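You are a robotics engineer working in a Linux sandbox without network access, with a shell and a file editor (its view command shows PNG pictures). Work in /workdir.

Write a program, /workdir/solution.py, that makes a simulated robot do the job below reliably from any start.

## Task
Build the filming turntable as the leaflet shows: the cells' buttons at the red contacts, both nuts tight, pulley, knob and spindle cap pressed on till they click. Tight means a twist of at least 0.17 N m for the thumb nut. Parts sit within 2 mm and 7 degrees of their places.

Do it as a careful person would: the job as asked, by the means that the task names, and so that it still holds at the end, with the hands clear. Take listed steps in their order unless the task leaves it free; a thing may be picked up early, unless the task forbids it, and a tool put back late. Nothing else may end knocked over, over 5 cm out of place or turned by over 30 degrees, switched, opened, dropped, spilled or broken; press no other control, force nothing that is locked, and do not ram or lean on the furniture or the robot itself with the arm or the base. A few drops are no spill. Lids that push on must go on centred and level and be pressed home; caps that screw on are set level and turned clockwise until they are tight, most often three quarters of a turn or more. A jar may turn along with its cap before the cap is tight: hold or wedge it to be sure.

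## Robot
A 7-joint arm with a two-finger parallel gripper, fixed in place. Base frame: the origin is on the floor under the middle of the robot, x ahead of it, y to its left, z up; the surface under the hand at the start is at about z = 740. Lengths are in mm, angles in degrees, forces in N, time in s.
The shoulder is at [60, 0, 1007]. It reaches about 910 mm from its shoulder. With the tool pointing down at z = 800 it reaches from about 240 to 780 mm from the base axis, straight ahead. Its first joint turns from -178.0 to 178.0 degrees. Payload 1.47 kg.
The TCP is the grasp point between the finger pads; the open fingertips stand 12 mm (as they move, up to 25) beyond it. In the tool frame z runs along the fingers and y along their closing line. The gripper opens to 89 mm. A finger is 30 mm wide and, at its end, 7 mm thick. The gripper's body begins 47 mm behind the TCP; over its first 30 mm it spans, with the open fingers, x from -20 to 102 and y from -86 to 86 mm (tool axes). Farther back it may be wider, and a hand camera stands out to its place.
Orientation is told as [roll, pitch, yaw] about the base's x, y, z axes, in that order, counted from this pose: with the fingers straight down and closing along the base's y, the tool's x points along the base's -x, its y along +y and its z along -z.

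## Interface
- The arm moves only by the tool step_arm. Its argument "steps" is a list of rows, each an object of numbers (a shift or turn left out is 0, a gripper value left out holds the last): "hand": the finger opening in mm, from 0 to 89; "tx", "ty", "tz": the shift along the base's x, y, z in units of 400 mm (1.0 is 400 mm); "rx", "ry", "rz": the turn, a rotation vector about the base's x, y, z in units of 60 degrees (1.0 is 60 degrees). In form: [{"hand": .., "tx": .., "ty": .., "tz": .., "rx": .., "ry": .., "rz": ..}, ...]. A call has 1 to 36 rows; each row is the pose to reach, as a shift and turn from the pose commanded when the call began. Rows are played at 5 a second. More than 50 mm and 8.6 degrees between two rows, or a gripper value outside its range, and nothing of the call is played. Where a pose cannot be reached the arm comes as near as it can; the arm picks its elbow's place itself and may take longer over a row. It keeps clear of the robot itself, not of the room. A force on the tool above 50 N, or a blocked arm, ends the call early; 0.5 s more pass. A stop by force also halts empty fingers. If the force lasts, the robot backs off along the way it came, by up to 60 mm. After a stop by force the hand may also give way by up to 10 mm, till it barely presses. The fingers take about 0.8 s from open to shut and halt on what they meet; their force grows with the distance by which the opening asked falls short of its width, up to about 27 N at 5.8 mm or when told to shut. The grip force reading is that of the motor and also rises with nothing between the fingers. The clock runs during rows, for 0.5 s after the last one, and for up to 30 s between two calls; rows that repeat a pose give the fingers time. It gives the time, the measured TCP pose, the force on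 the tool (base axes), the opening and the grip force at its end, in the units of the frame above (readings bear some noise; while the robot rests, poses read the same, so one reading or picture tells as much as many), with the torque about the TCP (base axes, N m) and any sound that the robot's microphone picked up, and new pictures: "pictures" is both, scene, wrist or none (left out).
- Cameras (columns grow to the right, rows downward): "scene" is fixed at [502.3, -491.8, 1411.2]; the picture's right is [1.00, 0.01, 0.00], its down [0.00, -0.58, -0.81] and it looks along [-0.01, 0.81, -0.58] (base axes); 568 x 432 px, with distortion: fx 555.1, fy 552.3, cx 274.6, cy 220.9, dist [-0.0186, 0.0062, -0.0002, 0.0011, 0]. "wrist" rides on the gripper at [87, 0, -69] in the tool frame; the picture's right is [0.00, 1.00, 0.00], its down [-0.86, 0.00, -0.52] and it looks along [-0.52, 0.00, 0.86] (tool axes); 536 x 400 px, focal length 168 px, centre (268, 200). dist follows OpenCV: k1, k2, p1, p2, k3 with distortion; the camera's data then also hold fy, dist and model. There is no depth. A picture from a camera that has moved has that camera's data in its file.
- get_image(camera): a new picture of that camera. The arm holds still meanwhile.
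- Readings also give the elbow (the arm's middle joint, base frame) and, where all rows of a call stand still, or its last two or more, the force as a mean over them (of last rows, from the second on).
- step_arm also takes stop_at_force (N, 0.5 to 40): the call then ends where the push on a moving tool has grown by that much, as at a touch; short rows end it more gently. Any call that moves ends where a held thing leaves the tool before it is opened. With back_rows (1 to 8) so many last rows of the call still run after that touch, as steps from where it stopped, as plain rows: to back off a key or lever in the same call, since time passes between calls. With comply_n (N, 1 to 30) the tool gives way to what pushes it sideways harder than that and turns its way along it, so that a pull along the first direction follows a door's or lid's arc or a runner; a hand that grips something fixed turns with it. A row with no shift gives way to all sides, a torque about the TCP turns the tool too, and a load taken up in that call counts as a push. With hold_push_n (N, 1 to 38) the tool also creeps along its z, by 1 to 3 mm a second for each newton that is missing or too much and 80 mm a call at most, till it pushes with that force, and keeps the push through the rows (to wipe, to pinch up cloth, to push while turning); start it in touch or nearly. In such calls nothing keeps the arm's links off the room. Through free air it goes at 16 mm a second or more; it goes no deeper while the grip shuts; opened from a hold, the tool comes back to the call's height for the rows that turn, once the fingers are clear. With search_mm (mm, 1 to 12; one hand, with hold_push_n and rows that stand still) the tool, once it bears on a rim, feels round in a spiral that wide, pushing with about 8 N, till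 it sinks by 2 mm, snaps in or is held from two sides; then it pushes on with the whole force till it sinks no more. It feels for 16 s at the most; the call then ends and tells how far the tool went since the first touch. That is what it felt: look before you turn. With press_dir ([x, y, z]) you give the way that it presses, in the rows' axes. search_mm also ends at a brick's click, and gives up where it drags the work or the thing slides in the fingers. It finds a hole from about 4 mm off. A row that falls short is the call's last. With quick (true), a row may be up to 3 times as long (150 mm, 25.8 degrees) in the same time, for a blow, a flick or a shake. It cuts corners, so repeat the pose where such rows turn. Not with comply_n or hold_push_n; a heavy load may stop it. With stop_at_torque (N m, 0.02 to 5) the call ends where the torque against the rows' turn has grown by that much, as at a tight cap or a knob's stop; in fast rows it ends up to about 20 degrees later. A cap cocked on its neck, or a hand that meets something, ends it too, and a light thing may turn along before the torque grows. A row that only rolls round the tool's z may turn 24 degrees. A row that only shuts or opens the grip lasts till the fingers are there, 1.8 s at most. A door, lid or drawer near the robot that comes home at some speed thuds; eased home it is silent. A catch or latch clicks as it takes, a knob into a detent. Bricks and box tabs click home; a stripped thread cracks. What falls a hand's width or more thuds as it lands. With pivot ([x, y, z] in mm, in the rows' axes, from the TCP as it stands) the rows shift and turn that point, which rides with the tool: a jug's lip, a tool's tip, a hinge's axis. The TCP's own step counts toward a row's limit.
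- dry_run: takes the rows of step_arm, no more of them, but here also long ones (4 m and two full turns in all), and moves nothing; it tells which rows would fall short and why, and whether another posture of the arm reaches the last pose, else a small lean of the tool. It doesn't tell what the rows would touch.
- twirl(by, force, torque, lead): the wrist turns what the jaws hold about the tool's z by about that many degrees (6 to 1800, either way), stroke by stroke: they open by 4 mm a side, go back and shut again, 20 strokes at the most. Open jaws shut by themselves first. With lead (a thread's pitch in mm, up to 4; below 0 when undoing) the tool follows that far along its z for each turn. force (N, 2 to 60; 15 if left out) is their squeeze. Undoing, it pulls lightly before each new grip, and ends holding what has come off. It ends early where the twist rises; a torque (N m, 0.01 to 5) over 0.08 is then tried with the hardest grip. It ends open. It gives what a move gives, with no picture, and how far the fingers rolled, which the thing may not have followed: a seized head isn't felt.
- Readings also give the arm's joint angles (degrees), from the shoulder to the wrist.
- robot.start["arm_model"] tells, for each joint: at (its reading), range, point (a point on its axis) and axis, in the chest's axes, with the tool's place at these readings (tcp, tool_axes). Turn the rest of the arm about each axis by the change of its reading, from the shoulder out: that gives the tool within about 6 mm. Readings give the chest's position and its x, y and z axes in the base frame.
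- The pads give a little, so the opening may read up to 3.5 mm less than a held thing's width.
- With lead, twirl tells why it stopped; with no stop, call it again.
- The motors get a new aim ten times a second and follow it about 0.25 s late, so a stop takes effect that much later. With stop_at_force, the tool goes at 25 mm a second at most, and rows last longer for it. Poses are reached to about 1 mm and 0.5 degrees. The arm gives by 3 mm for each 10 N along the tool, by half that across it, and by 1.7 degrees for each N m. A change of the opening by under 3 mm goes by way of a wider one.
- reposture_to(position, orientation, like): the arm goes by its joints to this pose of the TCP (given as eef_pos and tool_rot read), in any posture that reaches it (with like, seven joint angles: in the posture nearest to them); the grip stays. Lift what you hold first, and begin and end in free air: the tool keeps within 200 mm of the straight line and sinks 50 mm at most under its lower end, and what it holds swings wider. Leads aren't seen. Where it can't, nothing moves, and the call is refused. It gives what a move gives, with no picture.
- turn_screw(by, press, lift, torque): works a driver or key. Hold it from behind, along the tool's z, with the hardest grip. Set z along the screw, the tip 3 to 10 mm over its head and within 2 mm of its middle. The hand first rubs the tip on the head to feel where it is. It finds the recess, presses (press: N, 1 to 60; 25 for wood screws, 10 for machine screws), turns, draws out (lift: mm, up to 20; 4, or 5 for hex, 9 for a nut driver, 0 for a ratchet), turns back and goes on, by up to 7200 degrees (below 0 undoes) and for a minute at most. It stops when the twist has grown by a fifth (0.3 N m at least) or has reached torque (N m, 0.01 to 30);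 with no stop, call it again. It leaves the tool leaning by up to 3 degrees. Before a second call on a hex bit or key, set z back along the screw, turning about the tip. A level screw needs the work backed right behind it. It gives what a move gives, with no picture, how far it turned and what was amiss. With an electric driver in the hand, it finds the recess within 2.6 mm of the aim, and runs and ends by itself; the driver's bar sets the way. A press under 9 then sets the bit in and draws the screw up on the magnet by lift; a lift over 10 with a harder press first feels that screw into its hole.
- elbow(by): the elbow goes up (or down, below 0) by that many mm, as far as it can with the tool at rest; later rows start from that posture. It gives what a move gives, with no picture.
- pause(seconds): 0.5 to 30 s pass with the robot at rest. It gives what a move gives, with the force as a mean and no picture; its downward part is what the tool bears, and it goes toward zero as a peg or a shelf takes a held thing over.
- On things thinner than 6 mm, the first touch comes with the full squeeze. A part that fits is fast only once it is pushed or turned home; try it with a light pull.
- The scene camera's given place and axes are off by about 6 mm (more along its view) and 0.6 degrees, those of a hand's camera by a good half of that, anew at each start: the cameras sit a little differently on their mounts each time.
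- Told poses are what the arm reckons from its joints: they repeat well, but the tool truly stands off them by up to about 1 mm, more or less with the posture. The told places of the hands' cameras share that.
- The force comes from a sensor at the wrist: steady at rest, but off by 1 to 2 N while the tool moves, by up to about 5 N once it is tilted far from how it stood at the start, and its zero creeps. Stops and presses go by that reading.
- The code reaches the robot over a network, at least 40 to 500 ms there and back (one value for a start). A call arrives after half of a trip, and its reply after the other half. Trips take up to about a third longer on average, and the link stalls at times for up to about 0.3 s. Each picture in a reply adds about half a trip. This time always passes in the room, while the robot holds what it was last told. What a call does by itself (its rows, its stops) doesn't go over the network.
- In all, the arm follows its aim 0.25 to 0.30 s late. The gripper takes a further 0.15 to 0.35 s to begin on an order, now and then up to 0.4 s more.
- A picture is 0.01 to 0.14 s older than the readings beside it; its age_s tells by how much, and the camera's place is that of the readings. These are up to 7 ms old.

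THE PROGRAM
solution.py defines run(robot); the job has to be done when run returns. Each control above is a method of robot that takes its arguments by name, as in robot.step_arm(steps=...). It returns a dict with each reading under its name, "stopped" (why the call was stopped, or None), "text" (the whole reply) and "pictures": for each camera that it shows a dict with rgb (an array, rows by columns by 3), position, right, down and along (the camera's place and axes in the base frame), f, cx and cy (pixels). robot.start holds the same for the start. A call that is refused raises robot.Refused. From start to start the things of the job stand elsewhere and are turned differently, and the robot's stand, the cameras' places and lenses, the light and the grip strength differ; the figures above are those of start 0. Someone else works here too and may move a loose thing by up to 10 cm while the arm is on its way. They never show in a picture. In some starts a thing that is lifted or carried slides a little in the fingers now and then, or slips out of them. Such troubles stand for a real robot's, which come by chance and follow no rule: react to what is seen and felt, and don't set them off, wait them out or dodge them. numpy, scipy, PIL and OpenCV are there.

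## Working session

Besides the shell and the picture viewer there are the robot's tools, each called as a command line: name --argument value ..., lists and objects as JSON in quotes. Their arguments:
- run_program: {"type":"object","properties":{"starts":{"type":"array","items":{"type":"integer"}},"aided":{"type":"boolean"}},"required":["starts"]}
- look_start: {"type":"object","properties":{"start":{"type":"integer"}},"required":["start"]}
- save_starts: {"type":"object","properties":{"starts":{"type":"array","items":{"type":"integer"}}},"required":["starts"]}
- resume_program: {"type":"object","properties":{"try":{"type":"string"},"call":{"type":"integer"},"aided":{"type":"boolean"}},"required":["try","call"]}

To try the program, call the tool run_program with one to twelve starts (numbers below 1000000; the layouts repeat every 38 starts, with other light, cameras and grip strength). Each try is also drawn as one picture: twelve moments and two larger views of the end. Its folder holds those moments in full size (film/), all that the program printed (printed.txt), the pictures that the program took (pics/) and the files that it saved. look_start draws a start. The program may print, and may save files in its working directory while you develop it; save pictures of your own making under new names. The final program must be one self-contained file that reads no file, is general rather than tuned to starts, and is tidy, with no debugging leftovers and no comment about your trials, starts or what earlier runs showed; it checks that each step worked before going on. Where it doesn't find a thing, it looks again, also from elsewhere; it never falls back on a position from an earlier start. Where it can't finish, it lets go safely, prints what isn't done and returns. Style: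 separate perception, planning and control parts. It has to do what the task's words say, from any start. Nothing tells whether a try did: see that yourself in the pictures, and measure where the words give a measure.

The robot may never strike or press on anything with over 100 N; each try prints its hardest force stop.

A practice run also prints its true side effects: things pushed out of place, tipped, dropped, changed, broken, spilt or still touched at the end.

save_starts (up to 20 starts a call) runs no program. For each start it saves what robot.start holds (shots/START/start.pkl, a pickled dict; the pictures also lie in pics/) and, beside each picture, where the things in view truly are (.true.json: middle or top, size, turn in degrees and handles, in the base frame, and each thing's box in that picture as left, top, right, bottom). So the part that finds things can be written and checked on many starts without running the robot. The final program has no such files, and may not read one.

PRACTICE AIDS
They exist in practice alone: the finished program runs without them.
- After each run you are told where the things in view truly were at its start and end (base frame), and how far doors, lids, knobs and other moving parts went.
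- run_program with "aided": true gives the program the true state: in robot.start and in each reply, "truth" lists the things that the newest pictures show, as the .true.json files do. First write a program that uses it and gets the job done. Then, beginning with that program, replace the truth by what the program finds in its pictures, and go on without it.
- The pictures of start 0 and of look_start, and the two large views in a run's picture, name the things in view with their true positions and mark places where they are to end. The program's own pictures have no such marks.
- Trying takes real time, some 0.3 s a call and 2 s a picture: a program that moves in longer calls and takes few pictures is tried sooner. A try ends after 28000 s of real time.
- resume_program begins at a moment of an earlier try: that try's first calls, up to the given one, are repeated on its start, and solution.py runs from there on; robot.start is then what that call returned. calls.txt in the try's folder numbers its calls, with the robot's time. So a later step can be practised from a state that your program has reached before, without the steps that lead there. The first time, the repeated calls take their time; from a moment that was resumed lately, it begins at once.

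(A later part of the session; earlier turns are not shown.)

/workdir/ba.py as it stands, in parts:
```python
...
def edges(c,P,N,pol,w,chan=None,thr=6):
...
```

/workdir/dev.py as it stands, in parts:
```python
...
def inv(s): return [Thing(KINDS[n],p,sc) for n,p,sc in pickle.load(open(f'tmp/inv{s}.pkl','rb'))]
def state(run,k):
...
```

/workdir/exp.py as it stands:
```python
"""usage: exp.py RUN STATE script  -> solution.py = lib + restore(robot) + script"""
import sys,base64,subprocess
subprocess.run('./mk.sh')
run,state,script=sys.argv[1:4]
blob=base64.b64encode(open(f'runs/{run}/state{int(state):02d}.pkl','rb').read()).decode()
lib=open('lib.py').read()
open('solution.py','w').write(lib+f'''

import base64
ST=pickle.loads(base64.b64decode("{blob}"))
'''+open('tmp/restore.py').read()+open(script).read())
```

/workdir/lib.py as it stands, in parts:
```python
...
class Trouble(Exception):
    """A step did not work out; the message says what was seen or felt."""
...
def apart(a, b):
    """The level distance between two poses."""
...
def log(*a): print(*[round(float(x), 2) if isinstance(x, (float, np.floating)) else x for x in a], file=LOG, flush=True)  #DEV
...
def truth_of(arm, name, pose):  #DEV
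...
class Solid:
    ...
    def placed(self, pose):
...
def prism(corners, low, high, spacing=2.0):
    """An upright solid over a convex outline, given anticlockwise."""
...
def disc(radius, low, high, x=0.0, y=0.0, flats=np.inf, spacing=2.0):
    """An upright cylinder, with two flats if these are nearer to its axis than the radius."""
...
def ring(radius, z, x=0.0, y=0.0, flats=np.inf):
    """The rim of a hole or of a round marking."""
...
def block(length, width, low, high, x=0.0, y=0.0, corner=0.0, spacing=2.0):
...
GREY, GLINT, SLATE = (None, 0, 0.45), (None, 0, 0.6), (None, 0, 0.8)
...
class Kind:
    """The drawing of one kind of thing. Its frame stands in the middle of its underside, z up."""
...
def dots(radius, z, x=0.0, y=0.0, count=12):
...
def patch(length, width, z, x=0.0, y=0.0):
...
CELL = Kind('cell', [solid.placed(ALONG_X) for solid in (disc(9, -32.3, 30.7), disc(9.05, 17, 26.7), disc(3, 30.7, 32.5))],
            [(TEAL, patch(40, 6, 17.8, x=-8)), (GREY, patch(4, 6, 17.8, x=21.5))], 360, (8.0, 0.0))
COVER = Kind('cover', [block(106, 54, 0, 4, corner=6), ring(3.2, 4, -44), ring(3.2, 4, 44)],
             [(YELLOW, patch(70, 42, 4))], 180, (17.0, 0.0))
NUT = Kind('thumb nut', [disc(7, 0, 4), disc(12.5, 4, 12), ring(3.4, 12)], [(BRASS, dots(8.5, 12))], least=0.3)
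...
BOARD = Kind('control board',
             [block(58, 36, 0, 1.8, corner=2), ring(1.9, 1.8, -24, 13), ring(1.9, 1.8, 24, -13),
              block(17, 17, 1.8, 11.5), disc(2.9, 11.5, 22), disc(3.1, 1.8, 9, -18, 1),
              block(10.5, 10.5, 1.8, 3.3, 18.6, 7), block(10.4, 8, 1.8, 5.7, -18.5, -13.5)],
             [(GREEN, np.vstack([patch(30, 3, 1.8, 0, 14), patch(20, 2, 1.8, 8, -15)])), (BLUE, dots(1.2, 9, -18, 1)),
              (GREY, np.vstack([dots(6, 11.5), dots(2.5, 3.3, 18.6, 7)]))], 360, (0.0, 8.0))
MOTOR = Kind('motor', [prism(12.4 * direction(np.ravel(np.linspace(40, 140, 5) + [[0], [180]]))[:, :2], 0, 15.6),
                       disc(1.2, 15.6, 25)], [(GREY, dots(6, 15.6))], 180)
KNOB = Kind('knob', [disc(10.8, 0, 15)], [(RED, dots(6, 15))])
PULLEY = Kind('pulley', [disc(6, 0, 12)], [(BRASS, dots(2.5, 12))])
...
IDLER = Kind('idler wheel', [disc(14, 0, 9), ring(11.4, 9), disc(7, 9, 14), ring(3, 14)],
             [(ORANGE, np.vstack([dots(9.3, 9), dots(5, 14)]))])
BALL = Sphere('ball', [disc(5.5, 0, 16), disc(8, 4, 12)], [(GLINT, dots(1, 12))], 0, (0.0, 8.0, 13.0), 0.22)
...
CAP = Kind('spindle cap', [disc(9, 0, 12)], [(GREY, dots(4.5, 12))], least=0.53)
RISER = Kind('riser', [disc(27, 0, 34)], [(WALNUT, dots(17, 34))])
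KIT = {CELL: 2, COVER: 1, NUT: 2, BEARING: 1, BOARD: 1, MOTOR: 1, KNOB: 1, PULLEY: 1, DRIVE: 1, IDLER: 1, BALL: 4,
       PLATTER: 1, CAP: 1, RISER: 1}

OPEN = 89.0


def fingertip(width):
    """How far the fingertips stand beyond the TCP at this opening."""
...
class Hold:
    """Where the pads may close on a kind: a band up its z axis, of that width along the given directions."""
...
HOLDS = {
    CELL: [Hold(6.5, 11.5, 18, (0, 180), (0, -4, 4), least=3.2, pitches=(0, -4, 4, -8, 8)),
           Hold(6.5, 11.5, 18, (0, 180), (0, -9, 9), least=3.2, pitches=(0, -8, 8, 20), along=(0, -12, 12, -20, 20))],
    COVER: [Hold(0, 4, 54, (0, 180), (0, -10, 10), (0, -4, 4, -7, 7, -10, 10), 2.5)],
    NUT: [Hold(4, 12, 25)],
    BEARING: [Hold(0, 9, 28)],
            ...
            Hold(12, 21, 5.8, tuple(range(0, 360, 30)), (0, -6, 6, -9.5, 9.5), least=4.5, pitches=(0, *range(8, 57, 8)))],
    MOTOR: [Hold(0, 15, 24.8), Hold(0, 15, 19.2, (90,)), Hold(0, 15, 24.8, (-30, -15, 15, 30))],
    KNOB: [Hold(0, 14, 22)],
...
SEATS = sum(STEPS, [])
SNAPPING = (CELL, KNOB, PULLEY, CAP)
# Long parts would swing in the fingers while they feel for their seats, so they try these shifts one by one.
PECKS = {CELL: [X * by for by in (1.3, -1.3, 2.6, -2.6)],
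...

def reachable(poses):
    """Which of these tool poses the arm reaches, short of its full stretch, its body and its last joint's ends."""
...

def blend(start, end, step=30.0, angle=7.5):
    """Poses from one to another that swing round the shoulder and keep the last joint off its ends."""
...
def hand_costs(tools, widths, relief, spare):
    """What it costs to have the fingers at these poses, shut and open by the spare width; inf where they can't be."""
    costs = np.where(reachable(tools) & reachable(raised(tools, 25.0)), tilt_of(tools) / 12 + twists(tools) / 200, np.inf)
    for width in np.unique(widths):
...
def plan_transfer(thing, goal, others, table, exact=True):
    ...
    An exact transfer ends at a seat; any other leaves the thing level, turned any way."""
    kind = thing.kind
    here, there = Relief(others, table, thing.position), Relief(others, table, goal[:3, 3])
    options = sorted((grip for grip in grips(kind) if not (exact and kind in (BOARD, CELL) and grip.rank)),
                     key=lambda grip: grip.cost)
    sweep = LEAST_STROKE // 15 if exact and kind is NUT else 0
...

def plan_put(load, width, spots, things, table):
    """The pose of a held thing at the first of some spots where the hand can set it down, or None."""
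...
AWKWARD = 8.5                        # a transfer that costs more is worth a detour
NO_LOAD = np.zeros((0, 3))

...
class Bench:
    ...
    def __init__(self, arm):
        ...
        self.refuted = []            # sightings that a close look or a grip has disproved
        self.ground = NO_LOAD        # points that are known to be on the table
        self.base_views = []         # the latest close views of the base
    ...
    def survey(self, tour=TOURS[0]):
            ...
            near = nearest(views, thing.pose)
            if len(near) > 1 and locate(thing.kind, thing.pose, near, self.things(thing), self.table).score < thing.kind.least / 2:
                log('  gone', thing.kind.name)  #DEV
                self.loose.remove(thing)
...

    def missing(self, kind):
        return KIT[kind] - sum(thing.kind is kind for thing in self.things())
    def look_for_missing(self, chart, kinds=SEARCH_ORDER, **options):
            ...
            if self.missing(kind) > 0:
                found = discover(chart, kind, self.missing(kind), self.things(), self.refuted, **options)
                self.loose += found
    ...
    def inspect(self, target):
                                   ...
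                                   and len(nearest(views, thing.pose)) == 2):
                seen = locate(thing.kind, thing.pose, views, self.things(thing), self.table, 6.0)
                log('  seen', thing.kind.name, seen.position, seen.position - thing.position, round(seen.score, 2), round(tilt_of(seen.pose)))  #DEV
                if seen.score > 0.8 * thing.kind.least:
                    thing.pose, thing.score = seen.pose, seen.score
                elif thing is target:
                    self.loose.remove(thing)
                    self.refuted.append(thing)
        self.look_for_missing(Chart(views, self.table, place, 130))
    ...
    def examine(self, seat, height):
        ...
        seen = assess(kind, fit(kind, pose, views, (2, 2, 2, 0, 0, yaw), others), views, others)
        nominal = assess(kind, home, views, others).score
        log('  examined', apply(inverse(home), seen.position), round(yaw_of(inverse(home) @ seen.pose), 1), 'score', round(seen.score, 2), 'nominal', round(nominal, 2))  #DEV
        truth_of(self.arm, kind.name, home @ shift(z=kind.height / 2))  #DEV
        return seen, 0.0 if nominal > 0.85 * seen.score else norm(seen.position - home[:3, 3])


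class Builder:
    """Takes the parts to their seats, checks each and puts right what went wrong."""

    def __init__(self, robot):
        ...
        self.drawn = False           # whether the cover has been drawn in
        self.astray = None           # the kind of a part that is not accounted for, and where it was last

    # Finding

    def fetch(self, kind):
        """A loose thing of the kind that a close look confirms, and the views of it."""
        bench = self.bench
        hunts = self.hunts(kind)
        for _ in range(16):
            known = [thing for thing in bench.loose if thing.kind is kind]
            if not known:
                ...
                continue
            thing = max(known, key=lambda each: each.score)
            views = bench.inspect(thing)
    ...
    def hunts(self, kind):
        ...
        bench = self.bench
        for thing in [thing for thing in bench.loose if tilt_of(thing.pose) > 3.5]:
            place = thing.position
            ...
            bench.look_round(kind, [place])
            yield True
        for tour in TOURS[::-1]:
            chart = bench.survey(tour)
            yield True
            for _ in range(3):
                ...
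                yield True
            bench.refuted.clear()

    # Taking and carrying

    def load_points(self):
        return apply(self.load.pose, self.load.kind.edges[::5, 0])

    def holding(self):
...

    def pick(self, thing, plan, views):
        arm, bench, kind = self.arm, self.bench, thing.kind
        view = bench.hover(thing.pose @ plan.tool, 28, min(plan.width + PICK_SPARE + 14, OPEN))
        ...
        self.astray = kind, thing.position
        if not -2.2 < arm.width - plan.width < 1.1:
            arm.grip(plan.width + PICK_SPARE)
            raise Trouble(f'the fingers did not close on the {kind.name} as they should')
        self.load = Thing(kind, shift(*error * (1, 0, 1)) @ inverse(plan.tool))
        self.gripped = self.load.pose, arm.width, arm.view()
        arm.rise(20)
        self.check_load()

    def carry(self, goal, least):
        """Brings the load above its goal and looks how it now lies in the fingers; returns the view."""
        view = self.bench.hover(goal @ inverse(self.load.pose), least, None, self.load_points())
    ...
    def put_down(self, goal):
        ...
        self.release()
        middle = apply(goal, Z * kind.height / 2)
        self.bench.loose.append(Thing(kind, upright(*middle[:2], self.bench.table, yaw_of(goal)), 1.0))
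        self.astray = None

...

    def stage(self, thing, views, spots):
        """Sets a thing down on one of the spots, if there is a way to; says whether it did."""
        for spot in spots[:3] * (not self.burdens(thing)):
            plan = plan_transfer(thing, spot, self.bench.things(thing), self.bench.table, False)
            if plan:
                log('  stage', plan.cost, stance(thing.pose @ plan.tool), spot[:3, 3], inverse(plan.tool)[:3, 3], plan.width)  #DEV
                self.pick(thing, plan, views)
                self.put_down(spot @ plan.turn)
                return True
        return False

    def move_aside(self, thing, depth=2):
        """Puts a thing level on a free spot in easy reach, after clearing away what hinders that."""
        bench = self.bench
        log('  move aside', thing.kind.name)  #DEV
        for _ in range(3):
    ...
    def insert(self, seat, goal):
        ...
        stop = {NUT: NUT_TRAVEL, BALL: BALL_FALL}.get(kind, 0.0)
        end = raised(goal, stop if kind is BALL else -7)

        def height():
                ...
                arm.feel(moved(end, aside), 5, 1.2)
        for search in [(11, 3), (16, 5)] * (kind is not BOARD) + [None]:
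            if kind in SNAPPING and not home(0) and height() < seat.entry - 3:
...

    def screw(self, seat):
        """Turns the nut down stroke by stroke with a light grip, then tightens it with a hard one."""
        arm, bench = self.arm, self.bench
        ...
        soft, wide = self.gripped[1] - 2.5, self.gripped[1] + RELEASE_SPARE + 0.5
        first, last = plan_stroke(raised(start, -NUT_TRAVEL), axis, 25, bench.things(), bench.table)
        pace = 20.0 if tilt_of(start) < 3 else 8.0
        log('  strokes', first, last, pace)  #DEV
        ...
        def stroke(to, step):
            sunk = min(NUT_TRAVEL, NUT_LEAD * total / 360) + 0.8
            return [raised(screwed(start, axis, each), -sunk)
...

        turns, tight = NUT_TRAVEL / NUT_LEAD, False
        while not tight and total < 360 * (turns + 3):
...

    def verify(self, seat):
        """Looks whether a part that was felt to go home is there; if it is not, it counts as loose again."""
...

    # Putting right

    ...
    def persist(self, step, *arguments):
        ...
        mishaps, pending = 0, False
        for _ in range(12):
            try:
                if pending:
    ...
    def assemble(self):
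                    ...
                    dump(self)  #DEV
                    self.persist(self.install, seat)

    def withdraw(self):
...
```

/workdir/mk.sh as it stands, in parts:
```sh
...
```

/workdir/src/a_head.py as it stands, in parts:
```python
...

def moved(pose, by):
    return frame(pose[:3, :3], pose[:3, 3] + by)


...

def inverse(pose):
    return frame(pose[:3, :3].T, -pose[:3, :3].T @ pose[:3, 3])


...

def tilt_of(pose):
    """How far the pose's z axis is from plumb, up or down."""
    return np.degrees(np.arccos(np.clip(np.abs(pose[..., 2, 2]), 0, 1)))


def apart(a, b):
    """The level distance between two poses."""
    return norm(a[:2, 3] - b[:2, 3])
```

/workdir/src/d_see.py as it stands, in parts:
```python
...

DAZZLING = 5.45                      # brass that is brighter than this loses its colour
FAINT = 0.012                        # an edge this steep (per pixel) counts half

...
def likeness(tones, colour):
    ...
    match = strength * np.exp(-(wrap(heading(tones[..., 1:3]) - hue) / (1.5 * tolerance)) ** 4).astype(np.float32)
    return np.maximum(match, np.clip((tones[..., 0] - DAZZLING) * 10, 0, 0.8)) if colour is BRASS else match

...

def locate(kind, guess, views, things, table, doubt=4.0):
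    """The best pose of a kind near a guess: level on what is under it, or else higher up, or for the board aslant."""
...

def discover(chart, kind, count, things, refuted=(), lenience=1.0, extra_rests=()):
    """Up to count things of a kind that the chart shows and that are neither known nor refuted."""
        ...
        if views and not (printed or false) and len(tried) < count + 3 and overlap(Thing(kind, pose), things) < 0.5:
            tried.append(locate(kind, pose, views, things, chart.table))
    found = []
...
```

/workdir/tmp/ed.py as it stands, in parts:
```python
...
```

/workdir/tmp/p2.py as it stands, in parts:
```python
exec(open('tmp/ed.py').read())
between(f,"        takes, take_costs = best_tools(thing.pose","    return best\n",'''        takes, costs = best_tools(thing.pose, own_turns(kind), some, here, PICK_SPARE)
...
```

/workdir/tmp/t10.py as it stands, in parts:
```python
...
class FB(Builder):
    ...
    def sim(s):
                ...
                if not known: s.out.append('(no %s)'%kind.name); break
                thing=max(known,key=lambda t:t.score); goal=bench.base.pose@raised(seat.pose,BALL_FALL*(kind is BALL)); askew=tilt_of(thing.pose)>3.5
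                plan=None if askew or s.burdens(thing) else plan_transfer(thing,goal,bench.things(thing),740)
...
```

```bash
cd /workdir && awk '/== motor/{f=1} /== knob/{f=0} f' runs/021_start85/log.txt | sed -n 11,30p | cut -c1-190; grep -n "" runs/021_start85/calls.txt | sed -n 288,291p | cut -c1-200
```

```text
     854.1  [450.8 294.6 771.8] w 32.4 0.0 F [-0.2  0.3  0.2] T [-0.04 -0.03 -0.02] 
     855.8 P81 [450.9 294.6 772.1] w 24.8 28.0 F [-0.2  0.4  0.8] T [-0.03 -0.03 -0.02] 
  gripped [-0.31 -0.13  0.27] width 24.8 24.8
     857.9  [450.4 294.3 791.3] w 24.8 28.4 F [-0.1  0.2  0. ] T [-0.04 -0.02 -0.03] 
     863.9  [530.6 458.7 824.3] w 24.8 28.0 F [-0.1  0.1 -0.2] T [ 0.   -0.03 -0.01] 
     866.0 P82 [538.5 483.2 825.2] w 24.8 27.2 F [ 0.   0.3 -0.2] T [-0.04 -0.01 -0.02] 
  slide 3.25 0 0.31 still [0.09] best 3.25 0 0.31
  TRUTH small motor [ 1.05 -0.63 -3.31] yaw 178 tilt 3
  shows base [0.74 0.96] [-0.08  0.48  0.  ]
  base [-0.3   0.3  -0.53] -0.0 [0.6  0.7  0.76]
     868.7  [539.2 483.2 813.7] w 24.8 27.4 F [-0.1  0.2 -0.2] T [-0.02  0.   -0.01] stopped in row 6: the force on the tool changed by as much as was aske
!! trouble the motor met something above its seat call 289
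     871.4  [538.  483.5 844.2] w 24.8 27.1 F [ 0.   0.2 -0.2] T [-0.02  0.01 -0.02] 
     876.1 P83 [424.  430.6 806.7] w 24.8 27.9 F [-0.2  0.1  0. ] T [-0.01 -0.02 -0.02] 
  slide 0.0 0 0.21 still [0.21] best 5.0 0 0.25
  TRUTH small motor [ 1.8  -0.34 -3.73] yaw 176 tilt 17
     878.9  [424.3 430.5 782.1] w 24.8 28.1 F [0.1 0.2 0.1] T [-0.02  0.   -0.02] 
     881.1  [424.7 430.5 778.3] w 24.8 28.4 F [0.  0.3 0.5] T [ 0.   -0.04 -0.01] stopped in row 7: the force on the tool changed by as much as was aske
     882.8  [424.6 430.5 778.3] w 29.6 0.0 F [-0.1  0.2  0.2] T [-0.03 -0.03 -0.01] 
     885.1  [424.1 430.4 812.9] w 29.6 0.1 F [0.  0.2 0.2] T [-0.02  0.01 -0.02] 
288:288 866.0 s step_arm
289:289 868.7 s step_arm
290:290 871.4 s step_arm
291:291 876.1 s step_arm
```

```bash
cd /workdir && python - <<'E'
exec(open('tmp/ed.py').read())
a='src/a_head.py'
between(a,'def tilt_of','def apart','''def tilt_of(pose):
    """How far a thing's z axis is from pointing straight up."""
    return np.degrees(np.arccos(np.clip(pose[..., 2, 2], -1, 1)))


def lean_of(tool):
    """How far the fingers are from pointing straight down."""
    return 180 - tilt_of(tool)


''')
sub(a,'''def moved(pose, by):
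    return frame(pose[:3, :3], pose[:3, 3] + by)
''','''def moved(poses, by):
    poses = poses.copy()
    poses[..., :3, 3] += by
    return poses
''')
sub(a,'''def inverse(pose):
    return frame(pose[:3, :3].T, -pose[:3, :3].T @ pose[:3, 3])
''','''def inverse(poses):
    return np.linalg.inv(poses)
''')
# kit
sub(c,'''MOTOR = Kind('motor', [prism(12.4 * direction(np.ravel(np.linspace(40, 140, 5) + [[0], [180]]))[:, :2], 0, 15.6),
                       disc(1.2, 15.6, 25)], [(GREY, dots(6, 15.6))], 180)''','''MOTOR = Kind('motor', [prism(12.5 * direction(np.ravel(np.linspace(43, 137, 5) + [[0], [180]]))[:, :2], 0, 15.3),
                       block(2, 2, 15.3, 25, spacing=3)], [(GREY, dots(6, 15.3))], 180, least=0.38)''')
sub(c,"Hold(0, 15, 19.2, (90,))","Hold(0, 15, 18.6, (90,))")
sub(c,'''(0, -4, 4, -7, 7, -10, 10), 2.5)],''','''(0, -4, 4, -7, 7, -10, 10), 2.5),
            Hold(0, 4, 54, (0, 180), (0, -10, 10, -20, 20), least=2.0, pitches=(0,))],''')
sub(c,"(0, -10, 10, -20, 20), least=2.0, pitches=(0,))","(0,), least=2.0, pitches=(0,), along=(0, -10, 10, -20, 20))")
between(c,"# Long parts would swing","BALL_FALL",'''# Parts that would swing in the fingers while they feel for their seats try these shifts one by one instead.
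RINGS = [direction(60.0 * k + turned) * by for by, turned in ((0.9, 0), (1.7, 30)) for k in range(6)]
PECKS = {CELL: [X * by for by in (1.3, -1.3, 2.6, -2.6)], BOARD: RINGS, MOTOR: RINGS}
''')
sub(c,'''OPEN = 89.0
''','''# Squat parts may come to lie any way up when they fall. Some show which is their underside only by a bore.
TUMBLING = (NUT, MOTOR, IDLER, KNOB, PULLEY, CAP, RISER)
BORES = {kind: Kind('bore', [ring(radius, 0).placed(turn(X * 180))], kind.paint)
         for kind, radius in ((KNOB, 3.2), (PULLEY, 1.5), (CAP, 4.2), (RISER, 17.5))}

OPEN = 89.0
''')
# perception
sub(d,"DAZZLING = 5.45 ","DAZZLING = 5.25 ")
sub(d,"(tones[..., 0] - DAZZLING) * 10,","(tones[..., 0] - DAZZLING) * 6,")
between(d,'def locate(','def discover(','''def laid(kind, attitudes, place):
    """Poses of a kind, so turned, with its middle above a place and its lowest point level with it."""
    offsets = attitudes[..., :3, 2] * kind.height / 2
    offsets[..., 2] = (attitudes[..., 2, :3] @ kind.edges[:, 0].T).min(-1)
    return moved(attitudes, place - offsets - attitudes[..., :3, 3])


def tumbles(kind):
    """The ways in which a kind may lie on a level floor after a fall."""
    rolls = range(0, kind.symmetry or 1, 30)
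    ways = [turn(Y * tilt) @ turn(Z * roll) for tilt in (0, 180) for roll in rolls]
    ways += [turn(Z * yaw) @ turn(Y * 90) @ turn(Z * roll) for yaw in range(0, 360, 30) for roll in rolls[::3]]
    return ways if kind in TUMBLING else []


def right_way_up(kind, pose, guess, views, others):
    """The pose of a plain cylinder or its reverse, whichever has the bore where one is seen."""
    likely = unit(guess[:3, 2] + 1.2 * Z)
    ways = [pose, pose @ shift(z=kind.height) @ turn(X * 180)]
    log('  bore', [rate(BORES[kind], way[None], views, others)[0][0].round(2) for way in ways], tilt_of(pose))  #DEV
    return max(ways, key=lambda way: rate(BORES[kind], way[None], views, others)[0][0] + 0.18 * way[:3, 2] @ likely)


def locate(kind, guess, views, things, table, doubt=4.0, upset=False):
    """The best pose of a kind near a guess: at rest on what is under it, or else higher up.

    The board may also lie aslant, and so may a thing that is upset; a squat one even on its side or its head."""
    others = solids_of(things, guess, kind.radius + 40)
    yaw = min(10.0, np.degrees(2 * doubt / kind.radius)) if kind.symmetry else 0.0
    lean = 6.0 * (kind is BOARD or upset and kind not in (CELL, BALL))
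    count = int(np.clip(6 * doubt ** 2, 100, 600))
    floor = floor_under(guess, things)
    rest = min((floor, max(floor, kind.rests[0])), key=lambda height: abs(table + height - guess[2, 3]))
    place = np.append(apply(guess, Z * kind.height / 2)[:2], table + rest)

    def best(poses, spread):
        pose = max(poses, key=lambda each: assess(kind, each, views, others).score)
        return assess(kind, fit(kind, pose, views, spread, others), views, others)

    poses = [search(kind, upright(*place, yaw_of(guess)), views, (doubt, doubt, 0, 0, 0, yaw), others, 4, count)]
    thing = best(poses, (2, 2, 0, 0, 0, yaw / 2))
    poses = [search(kind, laid(kind, way, place), views, (8, 8, 0, 0, 0, 15), others, 5, 200) for way in tumbles(kind) * upset]
    if poses:
        thing = max(thing, best(poses, (2, 2, 0, 0, 0, 5)), key=lambda each: each.score + 0.03 * (each is thing))
    poses = [search(kind, guess, views, (doubt, doubt, 4, 0, 0, yaw), others, 4, count)]
    if lean:
        starts = [poses[0] @ turn(Z * angle) for angle in range(0, kind.symmetry or 1, 45)] + [thing.pose] * upset
        poses += [search(kind, moved(start, Z * 4), views, (8, 8, 8, 25, 25, 25), others, 7) for start in starts]
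    free = best(poses, (2, 2, 2, lean, lean, yaw / 2))
    if tilt_of(free.pose) < (ASLANT if kind.radius > 20 else 12):
        free.pose = upright(*free.position, yaw_of(free.pose))
    aloft = tilt_of(free.pose) > 0.1 or free.position[2] > table + floor - 2 and abs(free.position[2] - table - rest) > 3.5
    if aloft and free.score > thing.score + (0.08 if kind in TUMBLING and upset else 0.04):
        thing = free
    if upset and kind in BORES:
        thing.pose = right_way_up(kind, thing.pose, guess, views, others)
    thing.score *= min(1.0, 0.3 + 0.35 * len(views))
    return thing


''')
sub(d,"FAINT = 0.012 ","ASLANT, FALLEN = 3.5, 35.0           # tilts beyond which a thing has to be set down level, or stood up, before it is fitted\nFAINT = 0.012 ")
sub(d,"refuted=(), lenience=1.0, extra_rests=()):","refuted=(), upset=False, lenience=1.0, extra_rests=()):")
sub(d,"locate(kind, pose, views, things, chart.table))","locate(kind, pose, views, things, chart.table, upset=upset))")
# reach
between(e,'def reachable','def blend','''def wrist_of(poses):
    """Where the wrist's joint stands at these tool poses, and the way from it to the tool's axis."""
    along = poses[..., :3, 2]
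    flange = poses[..., :3, 3] - WRIST_BACK * along
    aside = unit(flange - SHOULDER - ((flange - SHOULDER) * along).sum(-1, keepdims=True) * along)
    return flange - WRIST_ASIDE * aside, aside


def reachable(poses):
    """Which of these tool poses the arm reaches, short of its full stretch, its body and its last joint's ends."""
    wrist, aside = wrist_of(poses)
    twist = np.degrees(np.arccos(np.clip((aside * poses[..., :3, 0]).sum(-1), -1, 1)))
    inner = np.min([norm((poses @ point)[..., :2]) for point in ((0, 0, 0, 1), (107, 0, -70, 1), (0, 0, -250, 1))], 0)
    return (norm(wrist - SHOULDER) < ARM_SPAN) & (twist < TWIST_LIMIT) & (inner > NEAREST)


''')
# planning
sub(f,"tilt_of(tools) / 12","lean_of(tools) / 12")
sub(f,'''    kind = thing.kind
    here, there =''','''    kind = thing.kind
    if kind in TUMBLING and tilt_of(thing.pose) > FALLEN:
        return None if exact else plan_righting(thing, goal, others, table)
    here, there =''')
sub(f,'''def plan_put(''','''def leaning_costs(tools, width, relief, spare):
    """The hand's costs where it may lean so far that the wrist's housing comes near the things."""
    costs = hand_costs(tools, np.full(len(tools), width), relief, spare)
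    housings = moved(np.tile(np.eye(4), (len(tools), 1, 1)), wrist_of(tools)[0])
    return np.where(relief.gap(housings, patch(110, 110, -60), 20.0) > 5, costs, np.inf)


def plan_righting(thing, spot, others, table):
    """A transfer that turns a fallen thing about the fingers' closing line, or None.

    It ends at a spot, so nearly upright that it stands when it is let go, or else ready for a next such turn."""
    kind, top = thing.kind, thing.pose[:3, 2]
    hold = HOLDS[kind][0]
    middle = apply(thing.pose, Z * (hold.low + hold.high) / 2)
    bearings = heading(top) + np.arange(0, 360, 180 if top[2] > -0.95 else 30)
    ways = np.array(list(itertools.product(bearings, range(-56, 57, 8), (0, -5, 5, -9, 9, -11.5, 11.5), (2.5, 4.5, 7))))
    takes = np.array([upright(*middle, bearing) @ turn(Y * pitch) @ FINGERS_DOWN @ shift(slide, 0, depth - fingertip(hold.width))
                      for bearing, pitch, slide, depth in ways])
    costs = leaning_costs(takes, hold.width, Relief(others, table, middle, 340.0), PICK_SPARE)
    costs += np.abs(ways[:, 2]) / 6 - ways[:, 3] / 2
    tools, costs = inverse(thing.pose) @ takes[np.isfinite(costs)], costs[np.isfinite(costs)]
    there, plans = Relief(others, table, spot[:3, 3], 340.0), []
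    for lean, fall in itertools.product(range(-32, 57, 8), (0, 3, 7) if len(tools) else ()):
        goals = laid(kind, pose_of(0.0, azimuth(spot[:3, 3]), 0.0, lean) @ inverse(tools), spot[:3, 3] + Z * fall)
        tilts = tilt_of(goals)
        outcomes = np.select([tilts < 30, np.abs(tilts - 90) < 20, tilts > 165], [tilts / 4, 20 + np.abs(tilts - 90) / 2, 50], np.inf)
        some = np.flatnonzero(np.isfinite(outcomes))
        totals = costs[some] + outcomes[some] + fall / 1.5 + leaning_costs(goals[some] @ tools[some], hold.width, there, RELEASE_SPARE)
        plans += [Transfer(tools[k], hold.width, inverse(spot) @ goals[k], total) for k, total in zip(some, totals) if total < np.inf]
    return min(plans, key=lambda plan: plan.cost, default=None)


def plan_put(''')
E
sed -n 1,60p tmp/t10.py | cut -c1-200; cat tmp/restore.py
```

```text
"""symbolic run of the builder's decisions"""
import sys; sys.path.insert(0,'.')
import lib
from dev import *
lib.log=lambda *a:None
class FakeArm:
    pass
class FB(Builder):
    def __init__(s,things,ground=None):
        s.arm=FakeArm(); b=s.bench=Bench(s.arm); b.base=things[0]; b.fixtures=[t for t in things if t.kind in (TRAY,LEAFLET)]; b.loose=[t for t in things if t.kind in KIT]
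        b.ground=np.concatenate([apply(t.pose,t.kind.edges[::20,0]) for t in things if t.kind in (BASE,TRAY) or t.score>.6])
        b.inspect=lambda t:[]; s.out=[]; s.drawn=False
    def pick(s,thing,plan,views): s.bench.loose.remove(thing); s.k=thing.kind; s.out.append('<%s aside %.1f lean %d w%d>'%(thing.kind.name,plan.cost,tilt_of(thing.pose@plan.tool),plan.width))
    def put_down(s,goal): s.bench.loose.append(Thing(s.k,upright(*goal[:2,3],740,yaw_of(goal)),1.0))
    def draw_in(s,cover,goal):
        bench=s.bench; hook=plan_hook(cover,bench.things(cover),740)
        if not hook: raise Trouble('no hook')
        tool,way=hook; fixed=[t for t in bench.things() if t not in bench.loose]
        plans={by: plan_transfer(Thing(COVER, moved(cover.pose, way * by)), goal, fixed, bench.table) for by in range(16, 65, 8)}
        by = min(plans, key=lambda each: plans[each].cost if plans[each] else 100 - each / 10)
        s.out.append('<draw %d lean %d %s>'%(by,tilt_of(tool),[p and round(float(p.cost)) for p in plans.values()])); cover.pose=moved(cover.pose,way*by)
    def sim(s):
        bench=s.bench
        for seat in [x for step in STEPS for x in sorted(step,key=lambda e:-stance(bench.base.pose@e.pose)[0])]:
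            kind=seat.kind
            for _ in range(5):
                known=[t for t in bench.loose if t.kind is kind]
                if not known: s.out.append('(no %s)'%kind.name); break
                thing=max(known,key=lambda t:t.score); goal=bench.base.pose@raised(seat.pose,BALL_FALL*(kind is BALL)); askew=tilt_of(thing.pose)>3.5
                plan=None if askew or s.burdens(thing) else plan_transfer(thing,goal,bench.things(thing),740)
                rails=kind is COVER and not askew and thing.position[2]>752 and not s.drawn
                if plan and rails and plan.cost>AWKWARD: s.draw_in(thing,goal); s.drawn=True; continue
                if plan and s.stage(thing,[],s.better_staged(thing,goal,plan.cost)): continue
                if plan:
                    if plan.cost>7: s.out.append('%s %.0f/%d/%d'%(kind.name,plan.cost,tilt_of(thing.pose@plan.tool),tilt_of(goal@plan.turn@plan.tool)))
                    bench.loose.remove(thing); break
                try:
                    hindrance=None if askew else s.hindrance(thing,goal,True)
                    if not hindrance and kind is COVER and not askew and thing.position[2]>752: s.draw_in(thing,goal); s.drawn=True
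                    else: s.move_aside(hindrance or thing)
                except Trouble as e: s.out.append('!!%s at %s r%d'%(e,thing.position.round(),norm((thing.position-SHOULDER)[:2]))); (thing in bench.loose and bench.loose.remove(thing)); break
            else: s.out.append('!!loop '+kind.name)
            bench.filled.append(seat)
        return s.out
if __name__=='__main__':
    for s in map(int,sys.argv[1:]):
        t0=time.time(); print(s,' | '.join(FB(inv(s)).sim()),'%ds'%(time.time()-t0),flush=True)
KINDS={k.name:k for k in list(KIT)+[BASE,TRAY,LEAFLET]}
def restore(robot):
    if 'wrist' not in (robot.start.get('pictures') or {}):
        robot.start=dict(robot.start); robot.start['pictures']=robot.get_image(camera='wrist')['pictures']
    b=Builder(robot); n=b.bench
    b.arm.mount[:]=ST['mount']; n.table=ST['table']; n.base=Thing(BASE,ST['base'])
    n.fixtures=[Thing(KINDS[k],p,s) for k,p,s in ST['fixtures']]; n.loose=[Thing(KINDS[k],p,s) for k,p,s in ST['loose']]
    n.filled=[SEATS[k] for k in ST['filled']]
    n.ground=ST.get('ground',NO_LOAD)
    return b
```

```bash
cd /workdir && python - <<'E'
exec(open('tmp/ed.py').read())
sub(h,'''        self.ground = NO_LOAD ''','''        self.upset = set()           # the kinds that may have fallen
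        self.ground = NO_LOAD ''')
sub(h,'''            if len(near) > 1 and locate(thing.kind, thing.pose, near, self.things(thing), self.table).score < thing.kind.least / 2:
''','''            if len(near) > 1 and self.locate(thing, near).score < thing.kind.least / 2:
''')
sub(h,'''    def missing(self, kind):''','''    def locate(self, thing, views, doubt=4.0):
        return locate(thing.kind, thing.pose, views, self.things(thing), self.table, doubt, thing.kind in self.upset)

    def missing(self, kind):''')
sub(h,"self.things(), self.refuted, **options)","self.things(), self.refuted, kind in self.upset, **options)")
sub(h,'''                seen = locate(thing.kind, thing.pose, views, self.things(thing), self.table, 6.0)
''','''                seen = self.locate(thing, views, 6.0)
''')
sub(h,'''                if seen.score > 0.8 * thing.kind.least:
                    thing.pose, thing.score = seen.pose, seen.score
''','''                if seen.score > 0.8 * thing.kind.least:
                    thing.pose, thing.score = seen.pose, seen.score
                elif thing.score > 0.55 and rate(thing.kind, seen.pose[None], views)[0][0] > 0.65:
                    thing.pose = seen.pose           # its outline is there, and a glare hides its colour
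''')
between(h,"        nominal = assess(kind, home, views, others).score","class Builder",'''        nominal = assess(kind, home, views, others)
        log('  examined', apply(inverse(home), seen.position), round(yaw_of(inverse(home) @ seen.pose), 1), 'score', round(seen.score, 2), 'nominal', round(nominal.score, 2))  #DEV
        truth_of(self.arm, kind.name, home @ shift(z=kind.height / 2))  #DEV
        if nominal.score > 0.85 * seen.score:
            return Thing(kind, home, max(seen.score, nominal.score)), 0.0
        return seen, norm(np.maximum(seen.position - home[:3, 3], (-np.inf, -np.inf, 0)))


''')
sub(h,'''        self.astray = None           # the kind of a part that is not accounted for, and where it was last
''','''        self.astray = None           # the kind of a part that is not accounted for, and where it was last
        self.seat = None             # the seat that is being filled
''')
sub(h,'''    def fetch(self, kind):
        """A loose thing of the kind that a close look confirms, and the views of it."""
        bench = self.bench
''','''    def fetch(self, seat):
        """A loose thing for a seat that a close look confirms, and the views of it."""
        bench, kind = self.bench, seat.kind
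''')
sub(h,"thing = max(known, key=lambda each: each.score)","thing = max(known, key=lambda each: (apart(each.pose, bench.base.pose @ seat.pose) < 15, each.score))")
sub(h,"if tilt_of(thing.pose) > 3.5]:","if tilt_of(thing.pose) > ASLANT and thing.kind.radius > 20]:")
sub(h,'''            yield True
            for _ in range(3):
''','''            yield True
            bench.upset.add(kind)
            for _ in range(3):
''')
sub(h,"    def pick(self, thing, plan, views):\n","    def take_hold(self, thing, plan, views):\n")
sub(h,'''        if not -2.2 < arm.width - plan.width < 1.1:
''','''        widths = [hold.width for hold in HOLDS[kind]] if tilt_of(thing.pose) > FALLEN else [plan.width]
        if not any(-2.2 < arm.width - width < 1.1 for width in widths):
''')
sub(h,'''        self.gripped = self.load.pose, arm.width, arm.view()
        arm.rise(20)
''','''        self.gripped = self.load.pose, arm.width, arm.view()

    def pick(self, thing, plan, views):
        self.take_hold(thing, plan, views)
        self.arm.rise(20)
''')
sub(h,'''        middle = apply(goal, Z * kind.height / 2)
        self.bench.loose.append(Thing(kind, upright(*middle[:2], self.bench.table, yaw_of(goal)), 1.0))
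''','''        middle = np.append(apply(goal, Z * kind.height / 2)[:2], self.bench.table)
        lying = kind in TUMBLING and tilt_of(goal) > FALLEN
        self.bench.loose.append(Thing(kind, laid(kind, goal, middle) if lying else upright(*middle, yaw_of(goal)), 1.0))
''')
between(h,"    def stage(self","    def move_aside",'''    def stage(self, thing, views, spots):
        """Sets a thing down on one of the spots, if there is a way to; says whether it did."""
        plans = []
        for spot in spots * (not self.burdens(thing)):
            if all(plan.cost > 15 for plan, _ in plans):
                plan = plan_transfer(thing, spot, self.bench.things(thing), self.bench.table, False)
                plans += [(plan, spot)] * bool(plan)
        if plans:
            plan, spot = min(plans, key=lambda each: each[0].cost)
            log('  stage', plan.cost, stance(thing.pose @ plan.tool), spot[:3, 3], inverse(plan.tool)[:3, 3], plan.width, 'tilt', tilt_of(thing.pose), tilt_of(spot @ plan.turn), stance(spot @ plan.turn @ plan.tool))  #DEV
            self.pick(thing, plan, views)
            self.put_down(spot @ plan.turn)
        return bool(plans)

''')
sub(h,'''        end = raised(goal, stop if kind is BALL else -7)
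''','''        goal = moved(goal, -CREEP * direction(azimuth(goal[:3, 3])))
        end = raised(goal, stop if kind is BALL else -7)
''')
sub(h,"* (kind is not BOARD) + [None]:","* (kind not in (BOARD, MOTOR)) + [None]:")
sub(h,"NO_LOAD = np","CREEP = 0.5                          # a slowly sinking hand ends this much too far out\nNO_LOAD = np")
sub(h,'''    def screw(self, seat):
        """Turns the nut down stroke by stroke with a light grip, then tightens it with a hard one."""''','''    def screw(self, travel=NUT_TRAVEL):
        """Turns the nut down by about that much, stroke by stroke with a light grip, then tightens it with a hard one."""''')
sub(h,"plan_stroke(raised(start, -NUT_TRAVEL)","plan_stroke(raised(start, -travel)")
sub(h,"sunk = min(NUT_TRAVEL, NUT_LEAD","sunk = min(travel, NUT_LEAD")
sub(h,"pace = 20.0 if tilt_of(start) < 3","pace = 20.0 if lean_of(start) < 3")
sub(h,"turns, tight = NUT_TRAVEL / NUT_LEAD, False","turns, tight = travel / NUT_LEAD, False")
between(h,"    def verify(self","    # Putting right",'''    def verify(self, seat, fast):
        """Looks whether a part is in its seat. If it is not, it counts as loose again, unless it was felt to be fast."""
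        bench, kind = self.bench, seat.kind
        for height in (135.0, 160.0):
            seen, off = bench.examine(seat, height)
            if seen.score > 0.6 * kind.least and off < 2.0:
                return
        if seen.score > kind.least and off > 2.5 and not fast:
            bench.loose.append(seen)
            bench.upset.add(kind)
            self.astray = None
            self.move_aside(seen)
            raise Trouble(f'the {kind.name} was not seated')
        known = list(bench.loose)
        bench.look_round(kind, [seen.position])
        for thing in [thing for thing in bench.loose if thing not in known]:
            if apart(thing.pose, bench.base.pose @ seat.pose) < 4:
                bench.loose.remove(thing)
            elif kind is not BALL or apart(thing.pose, seen.pose) < 60:
                raise Trouble(f'the {kind.name} lies beside its seat')

    def make_way(self, thing, views, goal):
        """The plan for taking a thing to its goal; or None, after a move that makes that easier."""
        bench, askew = self.bench, tilt_of(thing.pose) > ASLANT
        plan = None if askew or self.burdens(thing) else plan_transfer(thing, goal, bench.things(thing), bench.table)
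        on_rails = thing.kind is COVER and thing.position[2] > bench.table + 12 and not (askew or self.drawn)
        if not plan or on_rails and plan.cost > AWKWARD:
            hindrance = None if plan or askew else self.hindrance(thing, goal, True)
            if on_rails and not hindrance:
                self.draw_in(thing, goal)
            else:
                self.move_aside(hindrance or thing)
            return None
        return None if self.stage(thing, views, self.better_staged(thing, goal, plan.cost)) else plan

    def bring(self, thing, views, plan, seat):
        """Takes a thing to its seat and drives it home."""
        arm, bench, kind = self.arm, self.bench, seat.kind
        self.pick(thing, plan, views)
        view = self.carry(bench.base.pose @ seat.pose @ plan.turn, seat.entry + 14)
        held = [Thing(kind, arm.pose @ self.load.pose)]
        if not bench.shows_base(view, held):
            higher = arm.follow(line(arm.aim, within_reach(raised(arm.aim, 60)), 15.0), look=True)
            if not bench.shows_base(higher, [Thing(kind, arm.pose @ self.load.pose)]):
                raise Trouble('the base is not where it was')
            view = self.carry(bench.base.pose @ seat.pose @ plan.turn, seat.entry + 14)
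        bench.refit_base(bench.base_views + [view], held)
        self.insert(seat, bench.base.pose @ seat.pose @ plan.turn @ inverse(self.load.pose))
        if kind is NUT:
            self.screw()
        self.release()

    def finish_in_place(self, thing, views, seat):
        """Screws or presses home, if it needs that, a thing that already sits on its seat."""
        arm, bench, kind = self.arm, self.bench, seat.kind
        if kind is not NUT and kind not in SNAPPING:
            return bench.loose.remove(thing)
        home = bench.base.pose @ seat.pose
        height = np.clip(thing.position[2] - home[2, 3], 0, NUT_TRAVEL if kind is NUT else seat.entry)
        plan = plan_transfer(thing, home, bench.things(thing), bench.table)
        if not plan:
            raise Trouble(f'the {kind.name} cannot be gripped on its seat')
        plan.tool = inverse(thing.pose) @ moved(home @ plan.turn @ plan.tool, thing.position - home[:3, 3])
        self.take_hold(thing, plan, views)
        if kind is NUT:
            self.screw(height)
        else:
            arm.feel(raised(arm.aim, -7 - height), 14, 1.0)
        self.release()

    def install(self, seat):
        """One attempt to fill a seat; says whether it did, or only made way for that."""
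        bench, kind = self.bench, seat.kind
        thing, views = self.fetch(seat)
        goal = bench.base.pose @ raised(seat.pose, BALL_FALL * (kind is BALL))
        in_place = apart(thing.pose, goal) < 2.5 and tilt_of(thing.pose) < ASLANT
        if in_place:
            log('!! in place', thing.position - goal[:3, 3])  #DEV
            self.finish_in_place(thing, views, seat)
        else:
            plan = self.make_way(thing, views, goal)
            if not plan:
                return False
            log('  plan', plan.cost, stance(thing.pose @ plan.tool), stance(goal @ plan.turn @ plan.tool), inverse(plan.tool)[:3, 3], plan.width)  #DEV
            self.bring(thing, views, plan, seat)
        self.verify(seat, kind is NUT or kind in SNAPPING and not in_place)
        bench.filled.append(seat)
        self.astray = None
        return True

''')
sub(h,'''            bench.refuted.clear()
            bench.look_round(kind, np.linspace(here, there, 1 + int(norm((there - here)[:2]) / 110 + 0.5)))
''','''            bench.refuted.clear()
            bench.upset.add(kind)
            bench.look_round(kind, np.linspace(here, there, 1 + int(norm((there - here)[:2]) / 110 + 0.5)))
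            if kind is self.seat.kind and bench.missing(kind) > 0 and apart(shift(*here), bench.base.pose @ self.seat.pose) < 60:
                seen, _ = bench.examine(self.seat, 135.0)
                bench.loose += [seen] * bool(seen.score > kind.least + 0.1)
''')
sub(h,'''                    self.persist(self.install, seat)
''','''                    self.seat = seat
                    self.persist(self.install, seat)
''')
sub(h,"        for _ in range(12):\n            try:","        for _ in range(16):\n            try:")
E
./mk.sh; export OMP_NUM_THREADS=1 OPENBLAS_NUM_THREADS=1; cat > tmp/r1.py <<'E'
"""righting plans for tumbled parts at random places"""
import sys; sys.path.insert(0,'.')
from dev import *
st,things,loose=state('021_start98',5); table=st['table']; rng=np.random.default_rng(1)
for k in TUMBLING:
    th0=[t for t in things if t.kind is k and t in loose]; others=[t for t in things if t not in th0]
    spots=free_spots(k,others,st['ground'],table,np.array([450,300,740.]))[:60:12]
    for tilt in (90,180):
        out=[]
        for yaw in (0,75,140,215,290)[:5 if tilt==90 else 1]:
            t=Thing(k,laid(k,turn(Z*yaw)@turn(Y*tilt),np.array([540,130,table]))); t0=time.time()
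            seq=[]
            for _ in range(3):
                P=[(p,s) for s in spots[:2] if (p:=plan_righting(t,s,others,table))]
                if not P: seq.append('none'); break
                p,s=min(P,key=lambda x:x[0].cost); g=s@p.turn; a=stance(t.pose@p.tool); b=stance(g@p.tool)
                seq.append('c%.0f l%.0f>%.0f t%.0f f%.0f'%(p.cost,lean_of(t.pose@p.tool),b[3],tilt_of(g),apply(g,k.edges[:,0])[:,2].min()-table))
                if tilt_of(g)<35: break
                t=Thing(k,laid(k,turn(Z*heading(g[:3,2]))@turn(Y*(90 if tilt_of(g)<130 else 180)),s[:3,3]))
            out.append(' > '.join(seq))
        print(k.name,tilt,' | '.join(out),'%.1fs'%(time.time()-t0),flush=True)
print([stance(s)[:2].round() for s in spots])
for k in KIT:
    others=[t for t in things if t.kind is not k]; seat=[s for s in SEATS if s.kind is k][0]
    t=Thing(k,upright(540,130,table,20)); p=plan_transfer(t,things[0].pose@raised(seat.pose,4*(k is BALL)),things[:3],table); print(k.name,p and round(p.cost,1),end='; ')
E
python tmp/r1.py
```

```text
thumb nut 90 c11 l24>40 t26 f0 | c11 l56>-16 t18 f0 | c11 l16>56 t18 f0 | c11 l56>-8 t26 f0 | c12 l56>-8 t26 f0 4.0s
thumb nut 180 c50 l0>0 t180 f0 > c50 l0>0 t180 f0 > c50 l0>0 t180 f0 6.2s
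motor 90 c12 l8>56 t26 f0 | c12 l56>-8 t26 f0 | c12 l56>-8 t26 f0 | c12 l56>-8 t26 f0 | c12 l56>-8 t26 f0 3.6s
motor 180 c27 l32>56 t92 f0 > c12 l8>56 t26 f0 26.7s
idler wheel 90 c12 l24>40 t26 f0 | c11 l56>-8 t26 f0 | c11 l56>-8 t26 f0 | c11 l56>-8 t26 f0 | c11 l56>-8 t26 f0 6.2s
idler wheel 180 c32 l56>-24 t100 f0 > c13 l40>-24 t26 f3 15.2s
knob 90 c11 l8>56 t26 f0 | c11 l8>56 t26 f0 | c11 l56>-16 t18 f0 | c11 l56>-8 t26 f0 | c11 l56>-16 t18 f0 3.5s
knob 180 c34 l56>-24 t100 f3 > c11 l56>-8 t26 f0 9.7s
pulley 90 c17 l8>56 t26 f7 | c15 l56>-8 t26 f0 | c14 l56>-8 t26 f0 | c14 l56>-8 t26 f0 | c15 l56>-8 t26 f0 1.2s
pulley 180 c41 l56>-16 t108 f7 > c14 l56>-8 t26 f0 4.8s
spindle cap 90 c12 l8>56 t26 f0 | c12 l8>56 t26 f0 | c12 l56>-8 t26 f0 | c12 l56>-8 t26 f0 | c13 l56>-8 t26 f0 3.9s
spindle cap 180 c38 l56>-24 t100 f7 > c12 l56>-8 t26 f0 8.5s
riser 90 c4 l32>56 t2 f0 | c5 l32>56 t2 f0 | c5 l32>56 t2 f0 | c5 l32>56 t2 f0 | c5 l32>56 t2 f0 6.2s
riser 180 c27 l32>56 t92 f0 > c4 l32>56 t2 f0 11.7s
[array([435.,  24.]), array([630.,  86.]), array([570.,  38.]), array([600.,  86.]), array([600.,  82.])]
cell 0.9; cover 6.9; thumb nut 0.5; thrust bearing 2.2; control board 3.5; motor 2.7; knob 1.3; pulley 1.7; drive wheel 1.4; idler wheel 2.1; ball 0.9; platter 1.4; spindle cap 1.3; riser 0.0; 
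```

```bash
cd /workdir && python - <<'E'
exec(open('tmp/ed.py').read())
sub(f,"(0, -5, 5, -9, 9, -11.5, 11.5), (2.5, 4.5, 7))))","(0, -5, 5, -9, 9, -12, 12), (0.5, 2.5, 4.5, 7))))")
sub(f,"costs += np.abs(ways[:, 2]) / 6 - ways[:, 3] / 2\n","costs += np.abs(ways[:, 2]) / 6 + 8 / (ways[:, 3] + 0.5)\n")
E
./mk.sh; export OMP_NUM_THREADS=1 OPENBLAS_NUM_THREADS=1; sed -i 's/^for k in TUMBLING:/for k in (NUT,PULLEY):/; s/^for k in KIT:/for k in ():/' tmp/r1.py; python tmp/r1.py; grep "^==" runs/021_start98/log.txt | head -9 | tr '\n' ';'
cat > tmp/x3.py <<'E'

def tumble(b,kind):
    n=b.bench; t=[x for x in n.loose if x.kind is kind][0]; views=n.inspect(t)
    spots=b.spots_for(kind,t.position); hold=HOLDS[kind][0]
    if not b.stage(t,views,spots): log('no stage'); return
    t=n.loose[-1]; views=n.inspect(t); flip=shift(z=hold.low+hold.high)@turn(X*180)
    fake=Thing(kind,t.pose@flip); best=None
    for spot in b.spots_for(kind,t.position)+[shift(*t.position)]:
        p=plan_righting(fake,spot,n.things(t),n.table)
        if p and (not best or p.cost<best[0].cost): best=p,spot
        if best and best[0].cost<42: break
    p,spot=best; log('tumble',p.cost,tilt_of(spot@p.turn))
    goal=spot@p.turn@inverse(flip); goal=moved(goal,Z*max(0,n.table-apply(goal,kind.edges[:,0])[:,2].min()))
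    b.pick(t,Transfer(flip@p.tool,p.width,None,0),views); b.put_down(goal); t=n.loose.pop(); n.upset.add(kind); known=list(n.loose)
    n.look_round(kind,[t.position])
    for x in n.loose:
        if x not in known:
            log('FOUND',x.kind.name,x.position,tilt_of(x.pose),x.pose[:3,2],'true top',goal[:3,2],x.score)
            for k in range(4):
                n.inspect(x); log('STATE',k,x.position,tilt_of(x.pose),x.pose[:3,2],x.score,'P',b.arm.shots,[(q['centre'],q['tilt']) for q in b.arm.truth if kind.name.split()[-1] in q['name']])
                if tilt_of(x.pose)<ASLANT or x not in n.loose: break
                b.move_aside(x); x=[y for y in n.loose if y.kind is kind][-1]
def run(robot):
    b=restore(robot); b.seat=SEATS[3]
    for kind in KINDS_TO_TUMBLE:
        log('== tumble',kind.name,b.arm.reply['time'],'call',b.arm.calls)
        try: tumble(b,kind)
        except Trouble as e: log('!! trouble',e); b.recover(False)
KINDS_TO_TUMBLE=(KNOB,MOTOR,CAP,PULLEY,RISER,IDLER,NUT)
E
python exp.py 021_start98 3 tmp/x3.py
```

```text
thumb nut 90 c15 l24>40 t26 f0 | c15 l56>-16 t18 f0 | c15 l16>56 t18 f0 | c15 l56>-8 t26 f0 | c15 l56>-8 t26 f0 7.1s
thumb nut 180 c43 l56>-24 t100 f0 > c15 l48>-16 t26 f0 11.0s
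pulley 90 c21 l8>56 t26 f7 | c18 l56>-8 t26 f0 | c18 l56>-8 t26 f0 | c17 l56>-8 t26 f0 | c18 l56>-8 t26 f0 3.1s
pulley 180 c44 l56>-16 t108 f7 > c17 l56>-8 t26 f0 10.3s
[array([510.,  36.]), array([465.,  20.]), array([615.,  38.]), array([465.,  66.]), array([525.,  38.])]
== cell 73.2 call 22;== cell 148.5 call 38;== cover 192.2 call 54;== thumb nut 234.2 call 69;== thumb nut 369.5 call 116;== thrust bearing 569.5 call 177;== control board 606.0 call 191;== motor 643.7 call 205;== knob 686.3 call 220;
```

resume_program --try "021_start98" --call 69 --aided true

```text
start 98: the program ran to its end; ended at 1315 s after 356 calls; force stops 0; side effects: none; picture: runs/022_start98/film.png
truly, at the start (base frame, mm): turntable base middle [411.0, 483.0, 773.0], turned -47.0 degrees; small motor middle [241.0, 369.0, 752.0], turned 150.0 degrees; idler wheel middle [128.0, 694.0, 747.0], turned 32.0 degrees; thrust bearing middle [215.0, 510.0, 744.0], turned -119.0 degrees; drive wheel middle [137.0, 530.0, 748.0], turned -56.0 degrees; steel ball middle [530.0, 90.0, 748.0], turned 4.0 degrees; steel ball middle [603.0, 415.0, 748.0], turned -147.0 degrees; steel ball middle [325.0, 393.0, 748.0], turned -119.0 degrees; steel ball middle [390.0, 338.0, 748.0], turned -50.0 degrees; cell cover middle [654.0, 305.0, 759.0], turned -41.0 degrees; control board middle [446.0, 179.0, 761.0], turned -61.0 degrees; turntable platter middle [253.0, 665.0, 747.0], turned -49.0 degrees; walnut riser middle [102.0, 617.0, 757.0], turned -127.0 degrees; drive pulley middle [305.0, 447.0, 746.0], turned 156.0 degrees; teal cell middle [551.0, 252.0, 757.0], turned -41.0 degrees; teal cell middle [614.0, 196.0, 757.0], turned -41.0 degrees
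truly, at the end (base frame, mm): turntable base middle [411.0, 483.0, 773.0], turned -47.0 degrees; small motor middle [203.0, 561.0, 752.0], turned 76.0 degrees; idler wheel middle [127.0, 612.0, 747.0], turned 30.0 degrees; thrust bearing middle [215.0, 510.0, 744.0], turned -119.0 degrees; drive wheel middle [137.0, 530.0, 748.0], turned -56.0 degrees; steel ball middle [530.0, 90.0, 748.0], turned 4.0 degrees; steel ball middle [603.0, 415.0, 748.0], turned -147.0 degrees; steel ball middle [325.0, 393.0, 748.0], turned -119.0 degrees; steel ball middle [390.0, 338.0, 748.0], turned -50.0 degrees; cell cover middle [486.0, 453.0, 777.0], turned 132.0 degrees; control board middle [446.0, 179.0, 761.0], turned -61.0 degrees; turntable platter middle [253.0, 665.0, 747.0], turned -49.0 degrees; walnut riser middle [157.0, 440.0, 757.0], turned 92.0 degrees; drive pulley middle [393.0, 239.0, 746.0], turned -162.0 degrees; thumb nut middle [418.0, 275.0, 746.0], turned -129.0 degrees; thumb nut middle [455.0, 198.0, 746.0], turned 34.0 degrees
```

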